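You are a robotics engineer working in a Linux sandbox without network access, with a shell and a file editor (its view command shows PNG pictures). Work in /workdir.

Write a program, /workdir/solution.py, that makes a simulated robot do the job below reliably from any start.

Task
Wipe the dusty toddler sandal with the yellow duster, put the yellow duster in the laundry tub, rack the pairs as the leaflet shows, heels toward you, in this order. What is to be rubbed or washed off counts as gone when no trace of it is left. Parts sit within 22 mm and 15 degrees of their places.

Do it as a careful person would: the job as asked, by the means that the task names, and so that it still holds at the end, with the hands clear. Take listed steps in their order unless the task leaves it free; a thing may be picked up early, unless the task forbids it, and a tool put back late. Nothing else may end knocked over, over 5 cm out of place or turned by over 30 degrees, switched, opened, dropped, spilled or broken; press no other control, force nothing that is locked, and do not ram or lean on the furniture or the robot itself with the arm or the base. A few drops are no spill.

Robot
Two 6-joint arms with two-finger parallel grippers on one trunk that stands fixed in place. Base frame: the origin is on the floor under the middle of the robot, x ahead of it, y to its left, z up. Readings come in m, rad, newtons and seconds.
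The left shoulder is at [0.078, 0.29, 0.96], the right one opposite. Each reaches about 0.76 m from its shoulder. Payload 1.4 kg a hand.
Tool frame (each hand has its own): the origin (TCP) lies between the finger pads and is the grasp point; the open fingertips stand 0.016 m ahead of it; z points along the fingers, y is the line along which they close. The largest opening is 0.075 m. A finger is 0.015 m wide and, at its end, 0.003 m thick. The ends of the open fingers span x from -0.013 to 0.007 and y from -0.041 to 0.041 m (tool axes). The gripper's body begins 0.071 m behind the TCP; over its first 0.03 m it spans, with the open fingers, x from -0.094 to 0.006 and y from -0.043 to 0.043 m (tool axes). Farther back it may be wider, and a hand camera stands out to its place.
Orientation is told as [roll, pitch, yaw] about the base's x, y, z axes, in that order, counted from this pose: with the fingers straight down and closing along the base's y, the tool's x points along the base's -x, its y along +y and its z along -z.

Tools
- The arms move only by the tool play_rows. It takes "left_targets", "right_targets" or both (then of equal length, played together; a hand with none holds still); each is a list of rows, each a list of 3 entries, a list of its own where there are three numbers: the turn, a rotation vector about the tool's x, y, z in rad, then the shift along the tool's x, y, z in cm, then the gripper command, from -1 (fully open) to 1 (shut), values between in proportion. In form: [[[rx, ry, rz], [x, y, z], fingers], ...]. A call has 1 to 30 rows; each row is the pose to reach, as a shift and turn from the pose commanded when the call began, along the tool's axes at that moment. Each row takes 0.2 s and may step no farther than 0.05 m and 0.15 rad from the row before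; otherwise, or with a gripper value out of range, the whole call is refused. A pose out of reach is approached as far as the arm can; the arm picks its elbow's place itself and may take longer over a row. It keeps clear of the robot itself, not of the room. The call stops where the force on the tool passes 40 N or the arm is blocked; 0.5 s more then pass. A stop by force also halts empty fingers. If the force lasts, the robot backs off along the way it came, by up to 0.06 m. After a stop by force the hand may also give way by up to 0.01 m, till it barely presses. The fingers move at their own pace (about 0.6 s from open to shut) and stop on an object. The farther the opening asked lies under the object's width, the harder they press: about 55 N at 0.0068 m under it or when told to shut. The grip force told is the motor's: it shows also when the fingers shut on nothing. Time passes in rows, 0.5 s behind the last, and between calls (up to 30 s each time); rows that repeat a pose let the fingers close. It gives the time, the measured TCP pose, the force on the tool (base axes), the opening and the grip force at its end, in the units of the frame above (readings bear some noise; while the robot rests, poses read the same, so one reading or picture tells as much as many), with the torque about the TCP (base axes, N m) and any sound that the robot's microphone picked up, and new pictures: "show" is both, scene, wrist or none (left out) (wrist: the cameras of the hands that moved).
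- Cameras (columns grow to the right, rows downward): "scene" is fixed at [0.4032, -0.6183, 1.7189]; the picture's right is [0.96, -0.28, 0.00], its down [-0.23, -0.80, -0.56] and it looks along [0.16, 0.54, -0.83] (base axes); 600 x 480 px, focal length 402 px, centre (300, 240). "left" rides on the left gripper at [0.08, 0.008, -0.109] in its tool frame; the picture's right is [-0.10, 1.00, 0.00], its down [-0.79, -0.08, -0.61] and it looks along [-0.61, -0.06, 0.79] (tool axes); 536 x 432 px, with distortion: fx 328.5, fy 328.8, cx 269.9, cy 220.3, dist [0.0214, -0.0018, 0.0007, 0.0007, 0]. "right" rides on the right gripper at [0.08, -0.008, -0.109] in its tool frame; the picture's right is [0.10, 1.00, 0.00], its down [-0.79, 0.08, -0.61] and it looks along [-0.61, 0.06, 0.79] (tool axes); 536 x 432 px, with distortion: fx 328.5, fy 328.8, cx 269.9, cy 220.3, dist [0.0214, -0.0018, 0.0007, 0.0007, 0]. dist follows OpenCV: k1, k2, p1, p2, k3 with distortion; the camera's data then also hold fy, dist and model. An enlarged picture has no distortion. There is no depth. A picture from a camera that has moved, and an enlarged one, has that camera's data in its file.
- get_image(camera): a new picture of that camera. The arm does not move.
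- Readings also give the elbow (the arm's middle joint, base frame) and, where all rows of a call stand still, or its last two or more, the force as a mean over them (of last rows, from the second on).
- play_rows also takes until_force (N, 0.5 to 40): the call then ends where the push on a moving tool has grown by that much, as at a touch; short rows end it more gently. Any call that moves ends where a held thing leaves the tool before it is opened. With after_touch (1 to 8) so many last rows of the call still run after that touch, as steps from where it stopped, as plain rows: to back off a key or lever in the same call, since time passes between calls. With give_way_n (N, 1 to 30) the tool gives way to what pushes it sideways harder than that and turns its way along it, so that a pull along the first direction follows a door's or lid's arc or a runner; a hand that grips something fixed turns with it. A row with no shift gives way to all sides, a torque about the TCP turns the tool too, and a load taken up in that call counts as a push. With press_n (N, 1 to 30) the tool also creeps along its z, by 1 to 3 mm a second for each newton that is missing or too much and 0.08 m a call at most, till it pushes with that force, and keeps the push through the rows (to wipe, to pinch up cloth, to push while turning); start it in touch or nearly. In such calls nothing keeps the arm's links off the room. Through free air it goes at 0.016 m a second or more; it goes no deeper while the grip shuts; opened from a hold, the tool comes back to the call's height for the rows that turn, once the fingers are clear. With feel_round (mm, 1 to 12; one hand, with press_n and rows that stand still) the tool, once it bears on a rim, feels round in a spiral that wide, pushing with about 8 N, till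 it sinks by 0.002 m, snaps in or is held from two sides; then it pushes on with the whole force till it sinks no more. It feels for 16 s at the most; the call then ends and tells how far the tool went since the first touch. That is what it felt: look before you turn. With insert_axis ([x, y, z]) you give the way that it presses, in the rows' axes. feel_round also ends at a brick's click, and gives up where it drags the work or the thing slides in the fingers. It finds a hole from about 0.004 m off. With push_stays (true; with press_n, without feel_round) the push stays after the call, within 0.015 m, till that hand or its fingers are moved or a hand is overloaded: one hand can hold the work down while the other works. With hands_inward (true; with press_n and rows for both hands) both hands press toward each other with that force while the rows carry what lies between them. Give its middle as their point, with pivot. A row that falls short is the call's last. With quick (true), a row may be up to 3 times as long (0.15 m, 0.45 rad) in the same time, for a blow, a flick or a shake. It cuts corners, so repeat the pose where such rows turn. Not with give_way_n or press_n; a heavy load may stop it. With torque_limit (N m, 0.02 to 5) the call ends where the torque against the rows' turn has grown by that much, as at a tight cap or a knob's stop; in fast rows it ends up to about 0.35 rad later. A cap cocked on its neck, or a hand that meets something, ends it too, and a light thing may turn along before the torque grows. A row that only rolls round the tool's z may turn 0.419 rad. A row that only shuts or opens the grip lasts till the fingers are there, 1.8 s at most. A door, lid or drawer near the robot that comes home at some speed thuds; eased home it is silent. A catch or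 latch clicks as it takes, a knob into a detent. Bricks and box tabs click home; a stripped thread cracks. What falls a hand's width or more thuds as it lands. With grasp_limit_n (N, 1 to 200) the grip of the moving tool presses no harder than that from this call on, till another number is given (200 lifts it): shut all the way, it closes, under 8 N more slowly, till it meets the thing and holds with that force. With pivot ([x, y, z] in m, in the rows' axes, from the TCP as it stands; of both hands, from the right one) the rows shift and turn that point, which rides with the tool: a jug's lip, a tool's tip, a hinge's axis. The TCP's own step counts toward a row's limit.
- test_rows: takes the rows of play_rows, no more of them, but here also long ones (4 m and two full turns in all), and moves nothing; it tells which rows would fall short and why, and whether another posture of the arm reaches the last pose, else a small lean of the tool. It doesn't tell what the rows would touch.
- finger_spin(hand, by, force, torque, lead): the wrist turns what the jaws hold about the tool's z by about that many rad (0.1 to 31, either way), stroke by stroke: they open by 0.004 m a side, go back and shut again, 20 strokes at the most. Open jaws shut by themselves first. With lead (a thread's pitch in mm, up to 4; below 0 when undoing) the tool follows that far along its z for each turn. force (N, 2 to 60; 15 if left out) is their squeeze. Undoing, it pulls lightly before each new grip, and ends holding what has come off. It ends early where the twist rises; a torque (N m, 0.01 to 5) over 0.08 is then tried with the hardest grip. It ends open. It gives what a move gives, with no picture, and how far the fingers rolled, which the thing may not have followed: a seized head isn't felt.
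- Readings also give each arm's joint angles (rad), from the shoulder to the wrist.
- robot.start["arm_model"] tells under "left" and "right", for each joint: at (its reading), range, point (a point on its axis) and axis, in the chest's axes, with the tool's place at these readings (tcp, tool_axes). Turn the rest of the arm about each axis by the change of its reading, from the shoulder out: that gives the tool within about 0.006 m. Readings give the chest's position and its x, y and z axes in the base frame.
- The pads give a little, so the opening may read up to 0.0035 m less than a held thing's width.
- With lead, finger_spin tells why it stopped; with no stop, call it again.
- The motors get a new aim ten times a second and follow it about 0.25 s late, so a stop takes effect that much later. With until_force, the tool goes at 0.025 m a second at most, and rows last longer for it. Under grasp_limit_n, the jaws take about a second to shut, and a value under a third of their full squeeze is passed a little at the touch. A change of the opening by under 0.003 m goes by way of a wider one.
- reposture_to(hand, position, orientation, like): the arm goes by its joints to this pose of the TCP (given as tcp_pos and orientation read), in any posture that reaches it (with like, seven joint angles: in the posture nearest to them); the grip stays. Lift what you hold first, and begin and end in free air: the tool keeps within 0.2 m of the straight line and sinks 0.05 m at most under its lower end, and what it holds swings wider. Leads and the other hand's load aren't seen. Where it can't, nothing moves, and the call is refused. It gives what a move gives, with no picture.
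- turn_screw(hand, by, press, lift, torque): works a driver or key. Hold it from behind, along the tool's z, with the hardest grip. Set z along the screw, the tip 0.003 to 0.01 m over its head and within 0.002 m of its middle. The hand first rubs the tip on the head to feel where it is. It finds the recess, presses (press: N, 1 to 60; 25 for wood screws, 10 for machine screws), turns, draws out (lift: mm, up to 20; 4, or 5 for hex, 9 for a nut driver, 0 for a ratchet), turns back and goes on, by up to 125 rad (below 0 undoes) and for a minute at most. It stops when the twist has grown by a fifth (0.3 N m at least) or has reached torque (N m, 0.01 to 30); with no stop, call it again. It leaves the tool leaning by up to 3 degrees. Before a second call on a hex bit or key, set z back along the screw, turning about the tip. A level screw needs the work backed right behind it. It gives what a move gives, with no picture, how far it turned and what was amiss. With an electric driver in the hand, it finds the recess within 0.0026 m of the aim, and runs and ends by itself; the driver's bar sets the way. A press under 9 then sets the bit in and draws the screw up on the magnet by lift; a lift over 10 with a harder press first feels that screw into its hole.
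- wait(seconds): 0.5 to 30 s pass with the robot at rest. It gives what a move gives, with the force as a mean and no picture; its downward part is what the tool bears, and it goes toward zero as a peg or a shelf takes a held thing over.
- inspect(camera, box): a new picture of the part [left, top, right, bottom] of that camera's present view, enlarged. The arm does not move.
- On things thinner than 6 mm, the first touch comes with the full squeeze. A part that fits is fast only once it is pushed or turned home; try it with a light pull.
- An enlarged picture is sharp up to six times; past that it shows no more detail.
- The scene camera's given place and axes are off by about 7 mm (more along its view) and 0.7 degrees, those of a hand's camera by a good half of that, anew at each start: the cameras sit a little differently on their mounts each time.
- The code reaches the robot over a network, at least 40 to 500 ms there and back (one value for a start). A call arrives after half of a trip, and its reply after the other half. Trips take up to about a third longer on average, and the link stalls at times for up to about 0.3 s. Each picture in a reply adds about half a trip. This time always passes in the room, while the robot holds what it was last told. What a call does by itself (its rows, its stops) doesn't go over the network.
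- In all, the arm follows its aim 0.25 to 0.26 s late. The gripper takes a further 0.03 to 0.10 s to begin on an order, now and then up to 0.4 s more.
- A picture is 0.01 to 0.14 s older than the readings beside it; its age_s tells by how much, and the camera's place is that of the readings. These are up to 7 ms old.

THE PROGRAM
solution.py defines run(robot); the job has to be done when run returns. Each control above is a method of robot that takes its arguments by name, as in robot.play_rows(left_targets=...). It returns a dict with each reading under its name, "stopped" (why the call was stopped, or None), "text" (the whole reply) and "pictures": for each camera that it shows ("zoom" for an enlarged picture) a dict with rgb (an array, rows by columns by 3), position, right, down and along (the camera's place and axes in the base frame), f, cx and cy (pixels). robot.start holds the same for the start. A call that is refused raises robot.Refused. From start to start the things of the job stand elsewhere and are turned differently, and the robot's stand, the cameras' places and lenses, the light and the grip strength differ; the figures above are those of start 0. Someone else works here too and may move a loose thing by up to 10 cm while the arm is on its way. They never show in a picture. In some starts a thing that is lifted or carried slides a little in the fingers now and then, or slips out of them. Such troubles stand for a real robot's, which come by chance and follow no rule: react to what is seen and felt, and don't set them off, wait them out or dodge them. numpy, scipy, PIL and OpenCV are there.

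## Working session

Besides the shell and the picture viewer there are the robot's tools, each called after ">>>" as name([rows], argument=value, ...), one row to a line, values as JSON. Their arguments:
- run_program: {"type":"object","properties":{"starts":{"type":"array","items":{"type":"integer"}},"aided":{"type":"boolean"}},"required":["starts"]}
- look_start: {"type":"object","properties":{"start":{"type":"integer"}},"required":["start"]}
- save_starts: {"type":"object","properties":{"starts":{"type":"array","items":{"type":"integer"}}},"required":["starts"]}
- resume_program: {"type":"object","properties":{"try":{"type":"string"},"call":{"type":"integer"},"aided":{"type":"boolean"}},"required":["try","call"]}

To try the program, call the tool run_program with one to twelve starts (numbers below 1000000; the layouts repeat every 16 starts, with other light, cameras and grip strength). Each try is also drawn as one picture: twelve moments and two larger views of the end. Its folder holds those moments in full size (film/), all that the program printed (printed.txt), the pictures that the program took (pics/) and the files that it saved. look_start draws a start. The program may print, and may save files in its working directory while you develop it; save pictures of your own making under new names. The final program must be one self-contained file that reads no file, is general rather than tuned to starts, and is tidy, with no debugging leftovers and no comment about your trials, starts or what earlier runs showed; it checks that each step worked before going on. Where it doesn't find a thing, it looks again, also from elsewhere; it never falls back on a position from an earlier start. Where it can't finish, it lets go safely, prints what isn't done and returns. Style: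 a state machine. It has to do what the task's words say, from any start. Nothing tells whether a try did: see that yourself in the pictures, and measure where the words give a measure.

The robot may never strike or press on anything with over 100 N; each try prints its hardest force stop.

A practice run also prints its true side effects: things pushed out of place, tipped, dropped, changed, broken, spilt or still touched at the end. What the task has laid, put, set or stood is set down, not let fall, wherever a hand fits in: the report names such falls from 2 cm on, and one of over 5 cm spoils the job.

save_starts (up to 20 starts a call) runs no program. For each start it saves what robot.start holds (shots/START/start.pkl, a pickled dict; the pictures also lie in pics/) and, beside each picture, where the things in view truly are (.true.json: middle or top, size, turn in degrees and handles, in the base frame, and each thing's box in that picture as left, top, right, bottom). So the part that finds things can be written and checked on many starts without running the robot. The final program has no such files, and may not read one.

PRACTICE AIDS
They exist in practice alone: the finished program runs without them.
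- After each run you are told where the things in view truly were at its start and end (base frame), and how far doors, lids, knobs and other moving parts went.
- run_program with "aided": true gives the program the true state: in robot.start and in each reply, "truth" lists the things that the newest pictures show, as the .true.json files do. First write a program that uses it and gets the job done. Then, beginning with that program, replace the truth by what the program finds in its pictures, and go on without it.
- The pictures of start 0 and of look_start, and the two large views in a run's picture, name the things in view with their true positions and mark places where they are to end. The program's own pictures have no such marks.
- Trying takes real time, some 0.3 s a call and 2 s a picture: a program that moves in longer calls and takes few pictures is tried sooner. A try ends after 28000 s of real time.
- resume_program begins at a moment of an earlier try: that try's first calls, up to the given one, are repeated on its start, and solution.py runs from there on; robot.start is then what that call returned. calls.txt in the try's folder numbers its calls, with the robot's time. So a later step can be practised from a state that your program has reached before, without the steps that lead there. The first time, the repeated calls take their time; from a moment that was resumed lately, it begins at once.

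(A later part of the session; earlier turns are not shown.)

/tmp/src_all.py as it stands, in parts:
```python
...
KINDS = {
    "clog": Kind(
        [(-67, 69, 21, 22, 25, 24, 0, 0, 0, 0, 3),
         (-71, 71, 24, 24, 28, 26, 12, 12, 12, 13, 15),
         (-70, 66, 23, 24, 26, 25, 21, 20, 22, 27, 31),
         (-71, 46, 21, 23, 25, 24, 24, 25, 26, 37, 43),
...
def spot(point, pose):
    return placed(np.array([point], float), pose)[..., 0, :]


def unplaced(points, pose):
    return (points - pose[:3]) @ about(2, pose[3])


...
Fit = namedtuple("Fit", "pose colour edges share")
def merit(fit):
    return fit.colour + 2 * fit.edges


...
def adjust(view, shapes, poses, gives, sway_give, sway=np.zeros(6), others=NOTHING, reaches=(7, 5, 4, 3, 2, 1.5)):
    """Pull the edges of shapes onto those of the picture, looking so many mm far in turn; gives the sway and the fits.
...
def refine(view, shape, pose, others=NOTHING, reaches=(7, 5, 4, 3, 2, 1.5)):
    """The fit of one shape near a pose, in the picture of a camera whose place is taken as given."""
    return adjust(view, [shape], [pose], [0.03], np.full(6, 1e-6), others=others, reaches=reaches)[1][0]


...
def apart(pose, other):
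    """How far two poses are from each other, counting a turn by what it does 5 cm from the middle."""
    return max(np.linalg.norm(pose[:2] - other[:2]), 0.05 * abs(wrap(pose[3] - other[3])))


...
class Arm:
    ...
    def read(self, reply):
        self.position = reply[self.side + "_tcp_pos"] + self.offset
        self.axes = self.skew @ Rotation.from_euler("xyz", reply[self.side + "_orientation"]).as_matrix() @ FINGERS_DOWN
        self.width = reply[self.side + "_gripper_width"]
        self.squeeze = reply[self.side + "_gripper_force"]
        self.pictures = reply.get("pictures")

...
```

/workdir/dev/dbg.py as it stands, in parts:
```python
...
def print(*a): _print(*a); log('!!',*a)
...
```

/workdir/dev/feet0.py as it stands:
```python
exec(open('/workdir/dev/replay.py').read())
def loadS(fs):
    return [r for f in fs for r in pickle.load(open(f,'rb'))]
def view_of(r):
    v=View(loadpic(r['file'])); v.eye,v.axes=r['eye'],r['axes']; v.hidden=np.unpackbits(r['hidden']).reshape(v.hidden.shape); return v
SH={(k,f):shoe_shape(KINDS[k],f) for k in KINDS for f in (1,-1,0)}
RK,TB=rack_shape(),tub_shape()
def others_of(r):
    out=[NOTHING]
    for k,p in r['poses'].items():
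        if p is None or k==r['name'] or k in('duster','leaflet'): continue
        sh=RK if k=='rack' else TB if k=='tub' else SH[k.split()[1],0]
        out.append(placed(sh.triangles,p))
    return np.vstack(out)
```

View /workdir/dev/a.png

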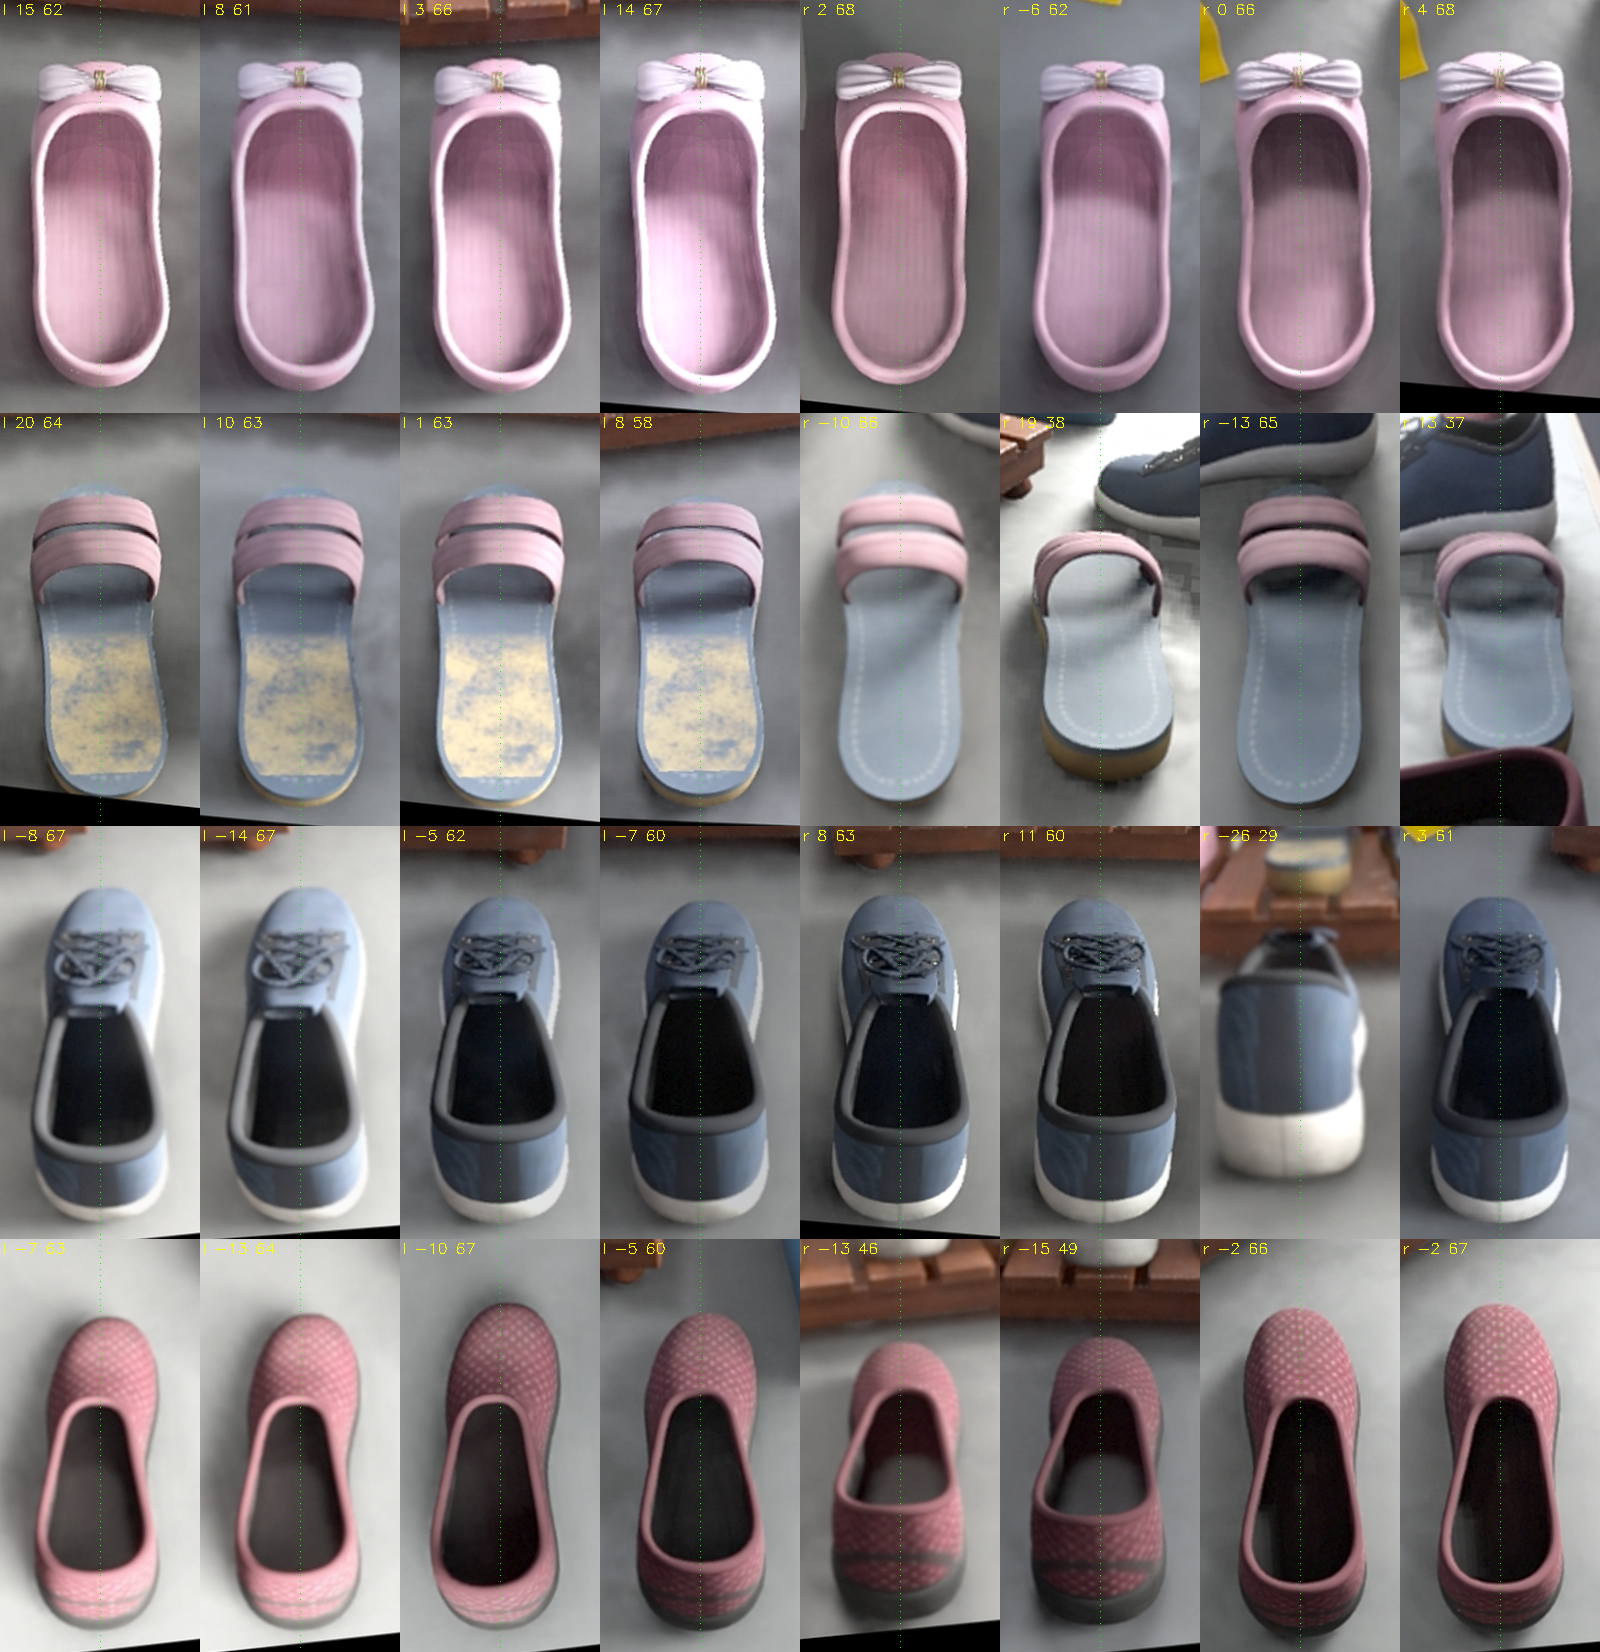

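```bash
cd /workdir && cat > /tmp/t.py <<'E'
exec(open('/workdir/dev/feet0.py').read())
S=loadS(['/tmp/s1.pkl','/tmp/s2.pkl'])
for k in KINDS:
  for foot in('left','right'):
    o=[]
    for r in S:
        if r['name']!=foot+' '+k or r['st']=='PICK': continue
        pose=r['fit'][0]; e=unplaced(r['eye'],pose); el=np.degrees(np.arctan2(e[2],-e[0]))
        v=view_of(r); oth=others_of(r)
        p0=refine(v,SH[k,0],pose,oth).pose
        F=[refine(v,SH[k,f],p0,oth,(3,2,2,1.5,1.5,1)) for f in(1,-1)]
        o.append(f"{100*(F[0].edges-F[1].edges):.0f}({e[1]*1000:.0f},{el:.0f})")
    print(foot,k,' '.join(o))
E
OMP_NUM_THREADS=1 python3 /tmp/t.py; cat dev/fitshape2.py
```

```text
left clog 4(15,62) 1(10,36) 1(6,38) 2(8,61) 3(6,36) 2(11,37) 3(3,66) 2(6,43) 2(9,42) 1(2,42) 2(14,67) 1(4,37) 2(11,39)
right clog -2(2,68) 1(9,37) 3(10,39) 2(10,38) 1(9,38) -1(-6,62) 2(8,32) -2(-1,31) -9(7,110) -3(0,66) -3(4,68) -1(7,43) -1(-1,44) -3(1,48) 0(7,33) -1(13,40)
left sandal 6(20,64) 7(16,32) 8(12,34) 4(10,33) 3(10,63) 7(13,32) 7(13,32) 8(1,63) 4(9,37) 4(2,39) 6(8,58) 2(18,33) 4(15,33)
right sandal -10(18,116) -3(-10,66) -5(19,38) -2(22,32) -5(-105,29) -11(12,117) -4(-13,65) -0(13,37) -3(-12,69) -4(8,38) 3(13,30) -4(-101,30) 0(9,29) -3(-1,33) -2(-3,29) -12(7,117) -3(-3,65) -0(11,40) -3(14,32) -7(17,28)
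left trainer 3(-8,67) 3(-14,68) 0(-33,28) -1(-12,29) 4(-5,62) 6(-7,60) 3(11,28) 5(17,28) -2(-9,29) 3(3,67) 4(-2,32) -1(-11,32) 0(-16,62) 2(-11,60) 2(18,29) 2(15,28) -2(-111,31)
right trainer -6(8,63) -2(11,60) -4(-26,30) -0(-19,33) -1(-15,34) -0(-15,28) 1(-18,28) -4(3,61) 1(6,61) -3(7,60) -1(-17,28) -4(-16,28) 2(-18,27) -4(-6,68) -8(-3,67) -3(-16,34) -1(-12,40) -1(-8,37) -2(13,67) -3(11,62) 3(5,29) -3(11,64) -1(-18,29) -6(16,64) 0(-17,29) -6(17,64) -0(-19,29) 2(-18,28) -1(-18,28)
left slip-on 9(-3,118) 9(7,118) 4(-7,63) 5(-13,64) -0(-16,32) 1(-17,33) 4(-10,67) 3(-5,60) 5(-4,61) 14(-4,68) -3(-16,32) 2(-11,34) 16(-29,116) 15(1,117) 7(-0,67) 9(-3,67) -0(-9,43) 1(-3,44) 15(8,113) 5(-3,62) 4(-8,64) 3(-18,32) -2(-10,35)
right slip-on -3(-13,46) -4(-20,39) -2(-14,38) -5(-15,49) -0(-14,33) -1(-12,33) -12(-6,121) -2(-2,66) -5(-2,67) -7(-13,43) -8(-3,43) -6(-13,48) 3(-10,32) 0(-10,34)
exec(open('/workdir/dev/fitshape.py').read().split("if __name__")[0])
import scipy.sparse as sp, scipy.sparse.linalg as spl
V=views(); sh=pickle.load(open('/workdir/dev/shifts.pkl','rb'))
KN=np.linspace(-.075,.075,6)
def bend(P,a):   # lateral offset of the centre line by station, at the sole and at 50 mm
    lo=CubicSpline(KN,a[:6])(P[:,0]); hi=CubicSpline(KN,a[6:])(P[:,0]); w=np.clip(P[:,2]/0.05,0,1.2)
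    return CubicSpline(KN,[.3,.2,1.2,1.1,-1,-2.1])(P[:,0])/1000
def allverts(k,v,sign):
    P=verts(k,v[:-12]); P[:,1]+=sign*bend(P,v[-12:]); return P
def build(k,v,sign):
    S=shoe_shape(*unpack(k,v[:-12])); S.points=allverts(k,v,sign); c=S.points[S.faces]
    S.middles=c.mean(1); S.normals=np.cross(c[:,2]-c[:,0],c[:,3]-c[:,1])/2; S.triangles=np.vstack([c[:,:3],c[:,[0,2,3]]]); return S
par={k:np.r_[pack(k),np.zeros(12)] for k in INIT}; p0={k:par[k].copy() for k in par}
for v,c in zip(V,sh):
    w=v['view']; v['mm']=w.f/w.project(v['pose'][:3])[1]/1000; v['sh']=(c-w.centre)/v['mm']; v['eye0']=w.eye.copy(); v['ax0']=w.axes.copy()
    mate=[p for k,p in v['others'] if k==v['k']][0]; v['sign']=1 if (v['pose'][1]>mate[1])==(v['k']=='sandal') else -1
    v['G']=[g.astype(np.float16) for g in grad(w,0.6*v['mm'])]; v['dp']=np.zeros(3)
cam={}
for s in range(16):
    m=np.median([v['sh'] for v in V if v['s']==s],0); d=np.median([v['view'].project(v['pose'][:3])[1] for v in V if v['s']==s])
    cam[s]=np.array([0,0,0,m[1]/d/1000,-m[0]/d/1000,0])
def setcam(v,c): v['view'].eye=v['eye0']+c[:3]; v['view'].axes=v['ax0']@turn(c[3:])
def vp(v): return v['pose']+[v['dp'][0],v['dp'][1],0,v['dp'][2]]
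off={}; n=0
for k in par: off[k]=n; n+=len(par[k])
for s in cam: off[s]=n; n+=6
for v in V: v['o']=n; n+=3
cam=pickle.load(open('/workdir/dev/fit.pkl','rb'))[1]
for it,R in enumerate([5,5,4,4,3,3,2.5,2.5,2,2,2]):
    S={(k,g):build(k,par[k],g) for k in par for g in (1,-1)}
    dP={(k,g):np.array([allverts(k,par[k]+np.eye(len(par[k]))[i]*.1,g)-S[k,g].points for i in range(len(par[k]))])*10 for k,g in S}
    H=np.zeros((n,n)); b=np.zeros(n); tot=[]; flips=0
    for v in V:
        setcam(v,cam[v['s']]); w=v['view']; pose=vp(v); oth=np.vstack([placed(S[k,1].triangles,p) for k,p in v['others']]); G=[g.astype(np.float32) for g in v['G']]
        sp_=S[v['k'],v['sign']]; E=sp_.marks(w,pose,oth)[2]; m,nr,l=edges2d(w,sp_.points,E,pose)
        o=span(R,0.25); e=estr(G,m+(o*v['mm'])[:,None,None]*nr,nr); ew=e*np.exp(-.5*(o/(R*.6))**2)[:,None]; i=ew.argmax(0); r=o[i]; q=e[i,np.arange(len(i))]
        wt=(l/v['mm']/6)*q**2/(1+(r/(R/3))**2); tot.append((estr(G,m,nr)*l).sum()/l.sum())
        def f(P,pose): return (w.project(placed(P[...,E,:].mean(-2),pose))[0]*nr).sum(-1)/v['mm']
        f0=f(sp_.points,pose); J=[(f(sp_.points+dP[v['k'],v['sign']]*.1,pose)-f0)*10]
        for j in range(6):
            setcam(v,cam[v['s']]+np.eye(6)[j]*1e-4); J.append([(f(sp_.points,pose)-f0)*1e4])
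        setcam(v,cam[v['s']])
        for j in (0,1,3): J.append([(f(sp_.points,pose+np.eye(4)[j]*1e-4)-f0)*1e4])
        J=np.vstack(J); idx=np.r_[off[v['k']]+np.arange(len(par[v['k']])),off[v['s']]+np.arange(6),v['o']+np.arange(3)]
        H[np.ix_(idx,idx)]+=(J*wt)@J.T; b[idx]+=(J*wt)@r
    def prior(i,val,sig): H[i,i]+=1/sig**2; b[i]-=val/sig**2
    for k in par:
        sig=np.full(len(par[k]),1.0); sig[6:10]=0.1
        prior(off[k]+np.arange(len(par[k])),par[k]-p0[k],sig); i=off[k]+np.arange(len(par[k])); H[i,i]+=0.5
    for s in cam: prior(off[s]+np.arange(6),cam[s],np.array([.006]*3+[.01]*3))
    for v in V: prior(v['o']+np.arange(3),v['dp'],np.array([.0003,.0003,.005]))
    x=np.linalg.solve(H,b)
    for k in par: par[k]+=x[off[k]:off[k]+len(par[k])]
    for s in cam: cam[s]+=x[off[s]:off[s]+6]
    for v in V: v['dp']+=x[v['o']:v['o']+3]
    print(it,np.round([np.mean([t for t,v in zip(tot,V) if v['k']==k]) for k in par],3),flush=True)
pickle.dump((par,cam),open('/workdir/dev/fit.pkl','wb'))
for k in par: r,b,s=unpack(k,par[k][:-12]); print(k,np.round(r).astype(int).tolist(),np.round(s).astype(int).tolist())
S={(k,g):build(k,par[k],g) for k in par for g in (1,-1)}; ims=[]
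for k in INIT:
    for v in [v for v in V if v['k']==k and v['s'] in (5,8)]:
        setcam(v,cam[v['s']]); oth=np.vstack([placed(S[k,1].triangles,p) for k,p in v['others']]); s_=S[k,v['sign']]
        ims.append(draw(v['view'],s_.points,s_.marks(v['view'],vp(v),oth)[2],vp(v))[60:420,60:540])
save(mont(ims,4))
for k in par:
    out=[]
    for v in V:
        if v['k']!=k: continue
        setcam(v,cam[v['s']]); oth=np.vstack([placed(S[k,1].triangles,p) for k,p in v['others']]); G=[g.astype(np.float32) for g in v['G']]; sc=[]
        for g in (v['sign'],-v['sign']):
            E=S[k,g].marks(v['view'],v['pose'],oth)[2]; P=v['pose']+grid(span(.002,.0005),span(.003,.0005),[0],span(.04,.01))
            m,nr,l=edges2d(v['view'],S[k,g].points,E,v['pose']); u=v['view'].project(placed(S[k,g].points[E].mean(1),P))[0]; sc.append(((estr(G,u,nr)*l).sum(1)/l.sum()).max())
        out.append((v['s'],v['sign'],int(100*(sc[0]-sc[1]))))
    print(k,[o[2] for o in sorted(out)])
```

```bash
cd /workdir && cat > /tmp/t.py <<'E'
exec(open('/workdir/dev/feet0.py').read())
S=loadS(['/tmp/s1.pkl','/tmp/s2.pkl'])
for r in S:
    if r['st']!='PICK': continue
    k=r['name'].split()[1]; sh=SH[k,1 if r['name'][0]=='l' else -1]
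    v=view_of(r); oth=others_of(r); F=Fit(*r['fit'])
    kept=adjust(v,[sh],[r['before']],[0.001],np.full(6,1e-6),others=oth)[1][0]
    e=unplaced(r['eye'],r['before']); 
    o=[]
    for d in ([.015,0,0,0],[-.015,0,0,0],[0,.012,0,0],[.03,0,0,0],[-.03,0,0,0]):
        p=np.r_[spot(d[:3],r['before']),r['before'][3]]; kk=adjust(v,[sh],[p],[0.001],np.full(6,1e-6),others=oth)[1][0]
        o.append(f"{merit(F)-merit(kk):.1f}/{1000*apart(kk.pose,F.pose):.0f}")
    print(r['run'][-3:],r['n'],r['name'],f"el{np.degrees(np.arctan2(e[2],-e[0])):.0f} free {merit(F):.2f}/{F.share:.1f} {1000*apart(F.pose,r['before']):.0f} kept {merit(kept):.2f} {1000*apart(kept.pose,r['before']):.0f} | ",' '.join(o))
E
OMP_NUM_THREADS=1 python3 /tmp/t.py; grep -B12 -A28 '!!' runs/020_start5/log.txt | grep -v settle | cut -c1-200
```

```text
rt0 29 left clog el32 free 2.47/1.0 1 kept 2.48 0 |  0.5/15 0.7/15 1.4/12 0.4/30 0.9/30
rt0 52 right clog el31 free 2.43/1.0 4 kept 2.31 1 |  0.6/14 0.7/16 1.3/15 0.4/29 1.0/31
rt0 75 left sandal el29 free 2.10/1.0 3 kept 2.04 1 |  0.6/12 0.5/17 1.5/11 0.9/27 0.8/33
rt0 99 right sandal el115 free 2.45/0.4 1 kept 2.45 1 |  1.6/15 1.9/15 1.6/11 2.0/30 1.6/30
rt0 124 right sandal el24 free 1.98/1.0 1 kept 1.97 0 |  0.8/14 1.0/16 1.4/12 0.9/29 1.1/31
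rt0 147 left trainer el27 free 2.32/0.7 5 kept 1.94 0 |  0.8/15 0.3/17 1.1/7 1.5/29 1.0/32
rt0 173 right trainer el58 free 1.80/1.0 2 kept 1.74 1 |  1.3/15 1.2/14 1.2/10 1.3/31 1.4/30
rt0 198 right trainer el31 free 1.88/0.8 5 kept 2.08 0 |  0.7/12 0.4/19 0.8/16 1.0/27 1.1/34
rt0 227 right trainer el32 free 1.92/0.6 5 kept 1.84 0 |  0.9/18 0.3/12 0.8/16 1.2/33 1.3/27
rt0 260 left slip-on el111 free 2.44/0.5 1 kept 2.37 0 |  0.9/16 0.6/14 2.3/13 1.2/31 1.5/29
rt0 281 left slip-on el32 free 1.60/0.9 6 kept 1.37 0 |  1.1/21 0.2/9 1.2/15 0.9/36 1.1/24
rt0 310 right slip-on el33 free 1.78/1.0 2 kept 1.68 1 |  0.9/17 0.8/12 1.3/13 1.0/32 1.6/28
rt5 23 left clog el30 free 2.42/1.0 1 kept 2.40 1 |  0.5/14 0.7/16 1.4/13 0.4/30 0.9/31
rt5 46 right clog el28 free 2.39/1.0 2 kept 2.36 0 |  0.4/13 0.6/17 1.3/12 0.3/28 0.7/32
rt5 69 left sandal el26 free 2.17/1.0 4 kept 1.95 1 |  0.6/11 0.9/19 1.5/13 0.9/26 1.2/34
rt5 92 right sandal el113 free 2.46/0.4 1 kept 2.45 0 |  1.9/16 2.1/14 1.7/12 2.1/31 1.7/29
rt5 121 right sandal el23 free 1.42/0.2 21 kept 1.77 0 |  -0.1/36 -0.2/6 0.6/23 0.2/51 0.0/9
rt5 135 right sandal el25 free 1.47/0.4 1 kept 1.49 0 |  0.3/14 0.2/15 1.2/13 0.6/30 0.3/30
rt5 161 left trainer el59 free 2.14/1.0 1 kept 2.05 1 |  1.4/15 1.3/15 1.6/13 1.6/30 1.6/30
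rt5 182 left trainer el24 free 2.34/0.7 1 kept 2.34 0 |  0.7/16 0.6/14 1.5/12 1.1/31 0.6/29
rt5 202 right trainer el58 free 2.04/1.0 3 kept 1.97 1 |  1.4/15 1.3/15 1.3/9 1.5/31 1.6/30
rt5 228 right trainer el26 free 2.31/0.5 11 kept 2.07 0 |  0.5/25 0.6/7 1.6/19 1.6/40 1.1/21
rt5 252 left slip-on el58 free 2.31/1.0 1 kept 2.28 0 |  0.9/15 1.2/15 1.5/11 1.7/30 1.8/29
rt5 273 left slip-on el29 free 1.75/0.8 4 kept 2.04 0 |  0.4/19 0.3/11 1.3/12 0.8/34 1.7/26
rt5 288 left slip-on el30 free 1.66/0.9 3 kept 2.05 0 |  0.5/18 0.2/12 1.0/11 0.6/33 1.5/27
rt5 309 right slip-on el31 free 2.02/1.0 3 kept 1.91 0 |  0.7/18 0.9/12 1.4/13 1.0/33 1.7/27
t10 22 left clog el42 free 2.50/1.0 1 kept 2.48 0 |  0.4/15 0.7/15 1.5/11 0.6/30 1.1/30
t10 41 right clog el108 free 2.59/0.5 1 kept 2.59 0 |  0.4/15 0.8/15 1.5/12 0.8/30 1.4/30
t10 66 right clog el39 free 2.39/1.0 3 kept 2.21 2 |  0.5/14 0.6/16 2.0/14 0.6/29 1.0/31
t10 86 left sandal el34 free 2.35/1.0 1 kept 2.32 0 |  0.8/15 0.7/14 1.6/12 1.1/30 1.1/30
t10 106 right sandal el28 free 2.36/1.0 4 kept 2.06 2 |  1.3/16 0.5/14 1.9/15 1.4/32 0.7/29
t10 129 left trainer el35 free 2.10/0.8 2 kept 2.15 0 |  1.2/13 0.9/17 1.2/11 1.4/28 1.7/32
t10 150 right trainer el59 free 2.24/1.0 0 kept 2.21 0 |  1.4/15 1.4/15 1.5/11 1.6/30 1.7/30
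t10 170 right trainer el34 free 2.10/0.8 1 kept 2.15 0 |  1.1/15 1.0/14 1.1/12 1.6/30 1.9/30
t10 198 left slip-on el112 free 2.16/0.6 4 kept 1.57 1 |  1.1/14 0.9/16 2.1/16 1.4/29 0.9/31
t10 222 left slip-on el40 free 1.89/1.0 3 kept 1.58 0 |  1.0/14 1.2/16 1.4/9 1.5/29 1.5/31
t10 242 right slip-on el118 free 2.62/0.5 1 kept 2.54 0 |  0.9/16 0.6/14 2.4/11 1.4/31 1.5/29
t10 265 right slip-on el41 free 2.39/1.0 2 kept 2.19 1 |  1.3/16 1.1/13 1.7/11 1.9/31 1.9/29
t12 23 left clog el36 free 2.41/0.9 1 kept 2.38 1 |  0.5/15 0.4/15 1.3/12 0.5/30 0.7/30
t12 46 right clog el33 free 2.48/1.0 2 kept 2.34 1 |  0.5/14 0.6/16 1.4/13 0.6/29 0.9/31
t12 69 left sandal el30 free 2.31/1.0 2 kept 2.27 1 |  0.8/13 0.5/16 1.9/13 1.1/29 0.9/31
t12 94 right sandal el113 free 2.39/0.4 4 kept 1.81 0 |  1.7/19 1.7/11 1.7/14 2.0/34 1.6/26
t12 118 right sandal el27 free 2.01/0.6 1 kept 2.05 0 |  0.3/14 0.1/16 1.5/12 0.9/29 0.4/31
t12 140 left trainer el59 free 1.78/1.0 2 kept 1.71 1 |  1.2/17 1.1/13 1.3/13 1.3/32 1.5/28
t12 163 left trainer el27 free 2.42/0.5 2 kept 2.37 0 |  0.3/16 0.2/14 1.4/11 0.9/31 1.1/29
t12 186 right trainer el60 free 2.07/1.0 1 kept 2.06 0 |  1.2/14 1.3/16 1.2/12 1.5/29 1.5/31
t12 207 right trainer el26 free 2.34/0.5 13 kept 1.94 0 |  1.0/28 0.2/4 1.3/20 1.6/43 0.9/17
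t12 221 right trainer el27 free 2.21/0.5 15 kept 1.96 0 |  0.6/30 0.0/3 1.3/21 1.4/45 1.0/16
t12 235 right trainer el27 free 2.40/0.5 17 kept 1.99 0 |  1.1/31 0.3/10 1.3/16 1.8/46 0.9/17
t12 249 right trainer el28 free 2.25/0.5 3 kept 2.08 0 |  0.6/17 0.2/13 1.2/10 1.3/32 1.4/28
t12 273 left slip-on el109 free 2.10/0.6 2 kept 1.95 0 |  1.0/17 0.7/13 2.1/11 1.8/32 0.9/28
t12 296 left slip-on el30 free 1.77/0.8 3 kept 1.64 0 |  0.7/15 -0.1/15 1.4/9 1.1/30 1.3/30
t12 321 right slip-on el32 free 1.64/0.9 3 kept 1.85 1 |  0.8/18 0.1/12 1.2/11 0.9/33 1.1/27
111 t183 EXAMINE 
   sight#114 left off[-7, 10, 1] skew[-0.6, -0.2, 1.5] rra:2.0/0.2 lcl:2.4/0.4 lsa:1.9/0.7 rtr:2.1/1.0
     right trainer moved[0, 5] -1 true[529, 350, 740] 14 tilt0 d[-6, 9] 0
114 t192 SURVEY 
116 t192 CHOOSE 
116 t192 APPROACH right sandal left tilt48 st-0.04 f0 -> [712, 99, 780] 0 cost1.30
   sight#118 left off[-4, 13, -2] skew[1.0, 0.5, 2.0] rra:0.0/0.0 ttu:2.3/0.3 ltr:1.8/0.9 lsl:2.4/0.7 rsl:2.7/0.5 rsa:2.0/0.9
     right sandal moved[-2, -5] 0 true[493, -115, 740] -90 tilt0 d[-4, 7] 1
118 t199 PICK 
   sight#121 left off[-3, 15, -4] skew[1.5, -0.2, 1.7] ttu:0.9/0.9 ltr:1.6/0.9 lsl:0.0/0.0 rsl:2.7/0.3 rsa:1.4/0.2
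     right sandal moved[0, 21] 0 true[493, -115, 740] -90 tilt0 d[-3, 28] 1
!! PICK: the right sandal has moved
121 t203 RECOVER 
123 t210 SURVEY 
125 t210 CHOOSE 
125 t210 EXAMINE 
   sight#127 right off[-1, 13, 1] skew[-2.3, -1.9, 0.2] ltr:2.3/0.9 lsl:1.9/0.2 rsa:2.2/1.0
     right sandal moved[2, 6] -0 true[493, -115, 740] -90 tilt0 d[-2, 13] 0
127 t216 SURVEY 
129 t216 CHOOSE 
129 t216 APPROACH right sandal left tilt48 st-0.04 f0 -> [712, 99, 780] 0 cost1.28
   sight#132 left off[-3, 14, -2] skew[1.1, 0.6, 1.8] rra:0.0/0.0 ttu:2.4/0.4 ltr:2.0/0.9 lsl:2.3/0.7 rsl:2.4/0.3 rsa:2.1/0.9
     right sandal moved[0, -4] 0 true[493, -115, 740] -90 tilt0 d[-2, 9] 0
132 t227 PICK 
   sight#135 left off[-2, 15, -2] skew[3.3, 2.4, 1.5] ttu:1.4/0.9 ltr:1.1/0.9 lsl:0.5/0.2 rsl:2.5/0.3 rsa:1.5/0.4
     right sandal moved[-1, 0] 1 true[493, -115, 740] -90 tilt0 d[-3, 9] 1
   grip#141 left 0.000 w0.0441 f59 at[488, -68, 758]
141 t240 PLACE 
   touch 3 lag[1, -3, 12]
   grip#150 left 0.061 w0.0613 f0 at[674, 99, 799]
151 t255 EXAMINE 
   sight#153 left off[-5, 14, -4] skew[0.1, -0.0, 1.8] rra:2.2/0.6 lcl:0.0/0.0 rcl:1.8/0.9 lsa:1.9/1.0 rsa:2.2/1.0
     right sandal moved[-2, -3] 0 true[713, 84, 780] -1 tilt0 d[-3, 13] 1
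153 t257 SURVEY 
155 t257 CHOOSE 
--
268 t440 APPROACH left slip-on right tilt48 st-0.04 f0 -> [714, -124, 780] 0 cost1.17
   sight#270 right off[-4, 12, -2] skew[-2.2, -1.9, 0.6] rra:2.0/0.2 ttu:2.4/0.4 lsl:2.6/1.0
     left slip-on moved[0, -3] 1 true[535, -274, 740] 1 tilt0 d[-4, 12] 1
270 t444 PICK 
   sight#273 right off[-2, 10, -1] skew[-1.3, -0.8, 0.1] rra:2.2/0.4 ttu:2.4/0.9 rsa:0.0/0.0 ltr:1.2/0.3 rtr:1.7/1.0 lsl:1.8/0.8
     left slip-on moved[-4, 0] 2 true[535, -274, 740] 1 tilt0 d[-8, 12] 4
   grip#278 right 0.000 w0.0433 f59 at[486, -265, 769]
278 t456 PLACE 
   STOP 279 stopped in row 5 (right hand): the held thing left the tool; the commanded pose is now the measured one
!! PLACE: the right hand was stopped: stopped in row 5 (right hand): the held thing left the tool; the commanded pose is now the measured one
279 t458 RECOVER 
   grip#280 right 0.000 w0.0000 f45 at[481, -265, 845]
281 t462 SURVEY 
283 t462 CHOOSE 
283 t462 SEARCH 
   found left slip-on true[520, -273, 740] 2 tilt0 d[-1, 11] 1
284 t462 CHOOSE 
284 t462 APPROACH left slip-on right tilt45 st-0.04 f0 -> [714, -124, 780] 0 cost1.16
   sight#286 right off[0, 12, -2] skew[-2.4, -0.8, 0.8] rra:1.9/0.2 ttu:2.5/0.3 lsl:2.6/1.0
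     left slip-on moved[-1, 0] 0 true[520, -273, 740] 2 tilt0 d[-1, 11] 1
286 t473 PICK 
   sight#288 right off[1, 11, -2] skew[-1.5, -0.8, -0.1] rra:2.2/0.4 ttu:2.3/0.8 rsa:0.0/0.0 ltr:1.4/0.5 rtr:1.9/0.7 lsl:1.7/0.9
     left slip-on moved[-3, 1] 2 true[520, -273, 740] 2 tilt0 d[-5, 12] 3
   grip#292 right 0.000 w0.0432 f58 at[475, -265, 769]
292 t483 PLACE 
   touch 1 lag[1, -3, 9]
   grip#299 right 0.061 w0.0611 f0 at[675, -124, 811]
300 t495 EXAMINE 
   sight#302 right off[-3, 12, -2] skew[-1.7, -1.1, -0.8] rra:2.4/0.5 ttu:2.3/0.2 rsa:0.0/0.0 ltr:2.1/0.9 rtr:1.9/0.9 lsl:1.9/1.0
     left slip-on moved[5, -1] -2 true[721, -136, 780] -3 tilt0 d[-3, 12] 1
302 t497 SURVEY 
304 t497 CHOOSE 
304 t497 APPROACH right slip-on right tilt42 st-0.04 f0 -> [714, -194, 780] 0 cost1.15
```

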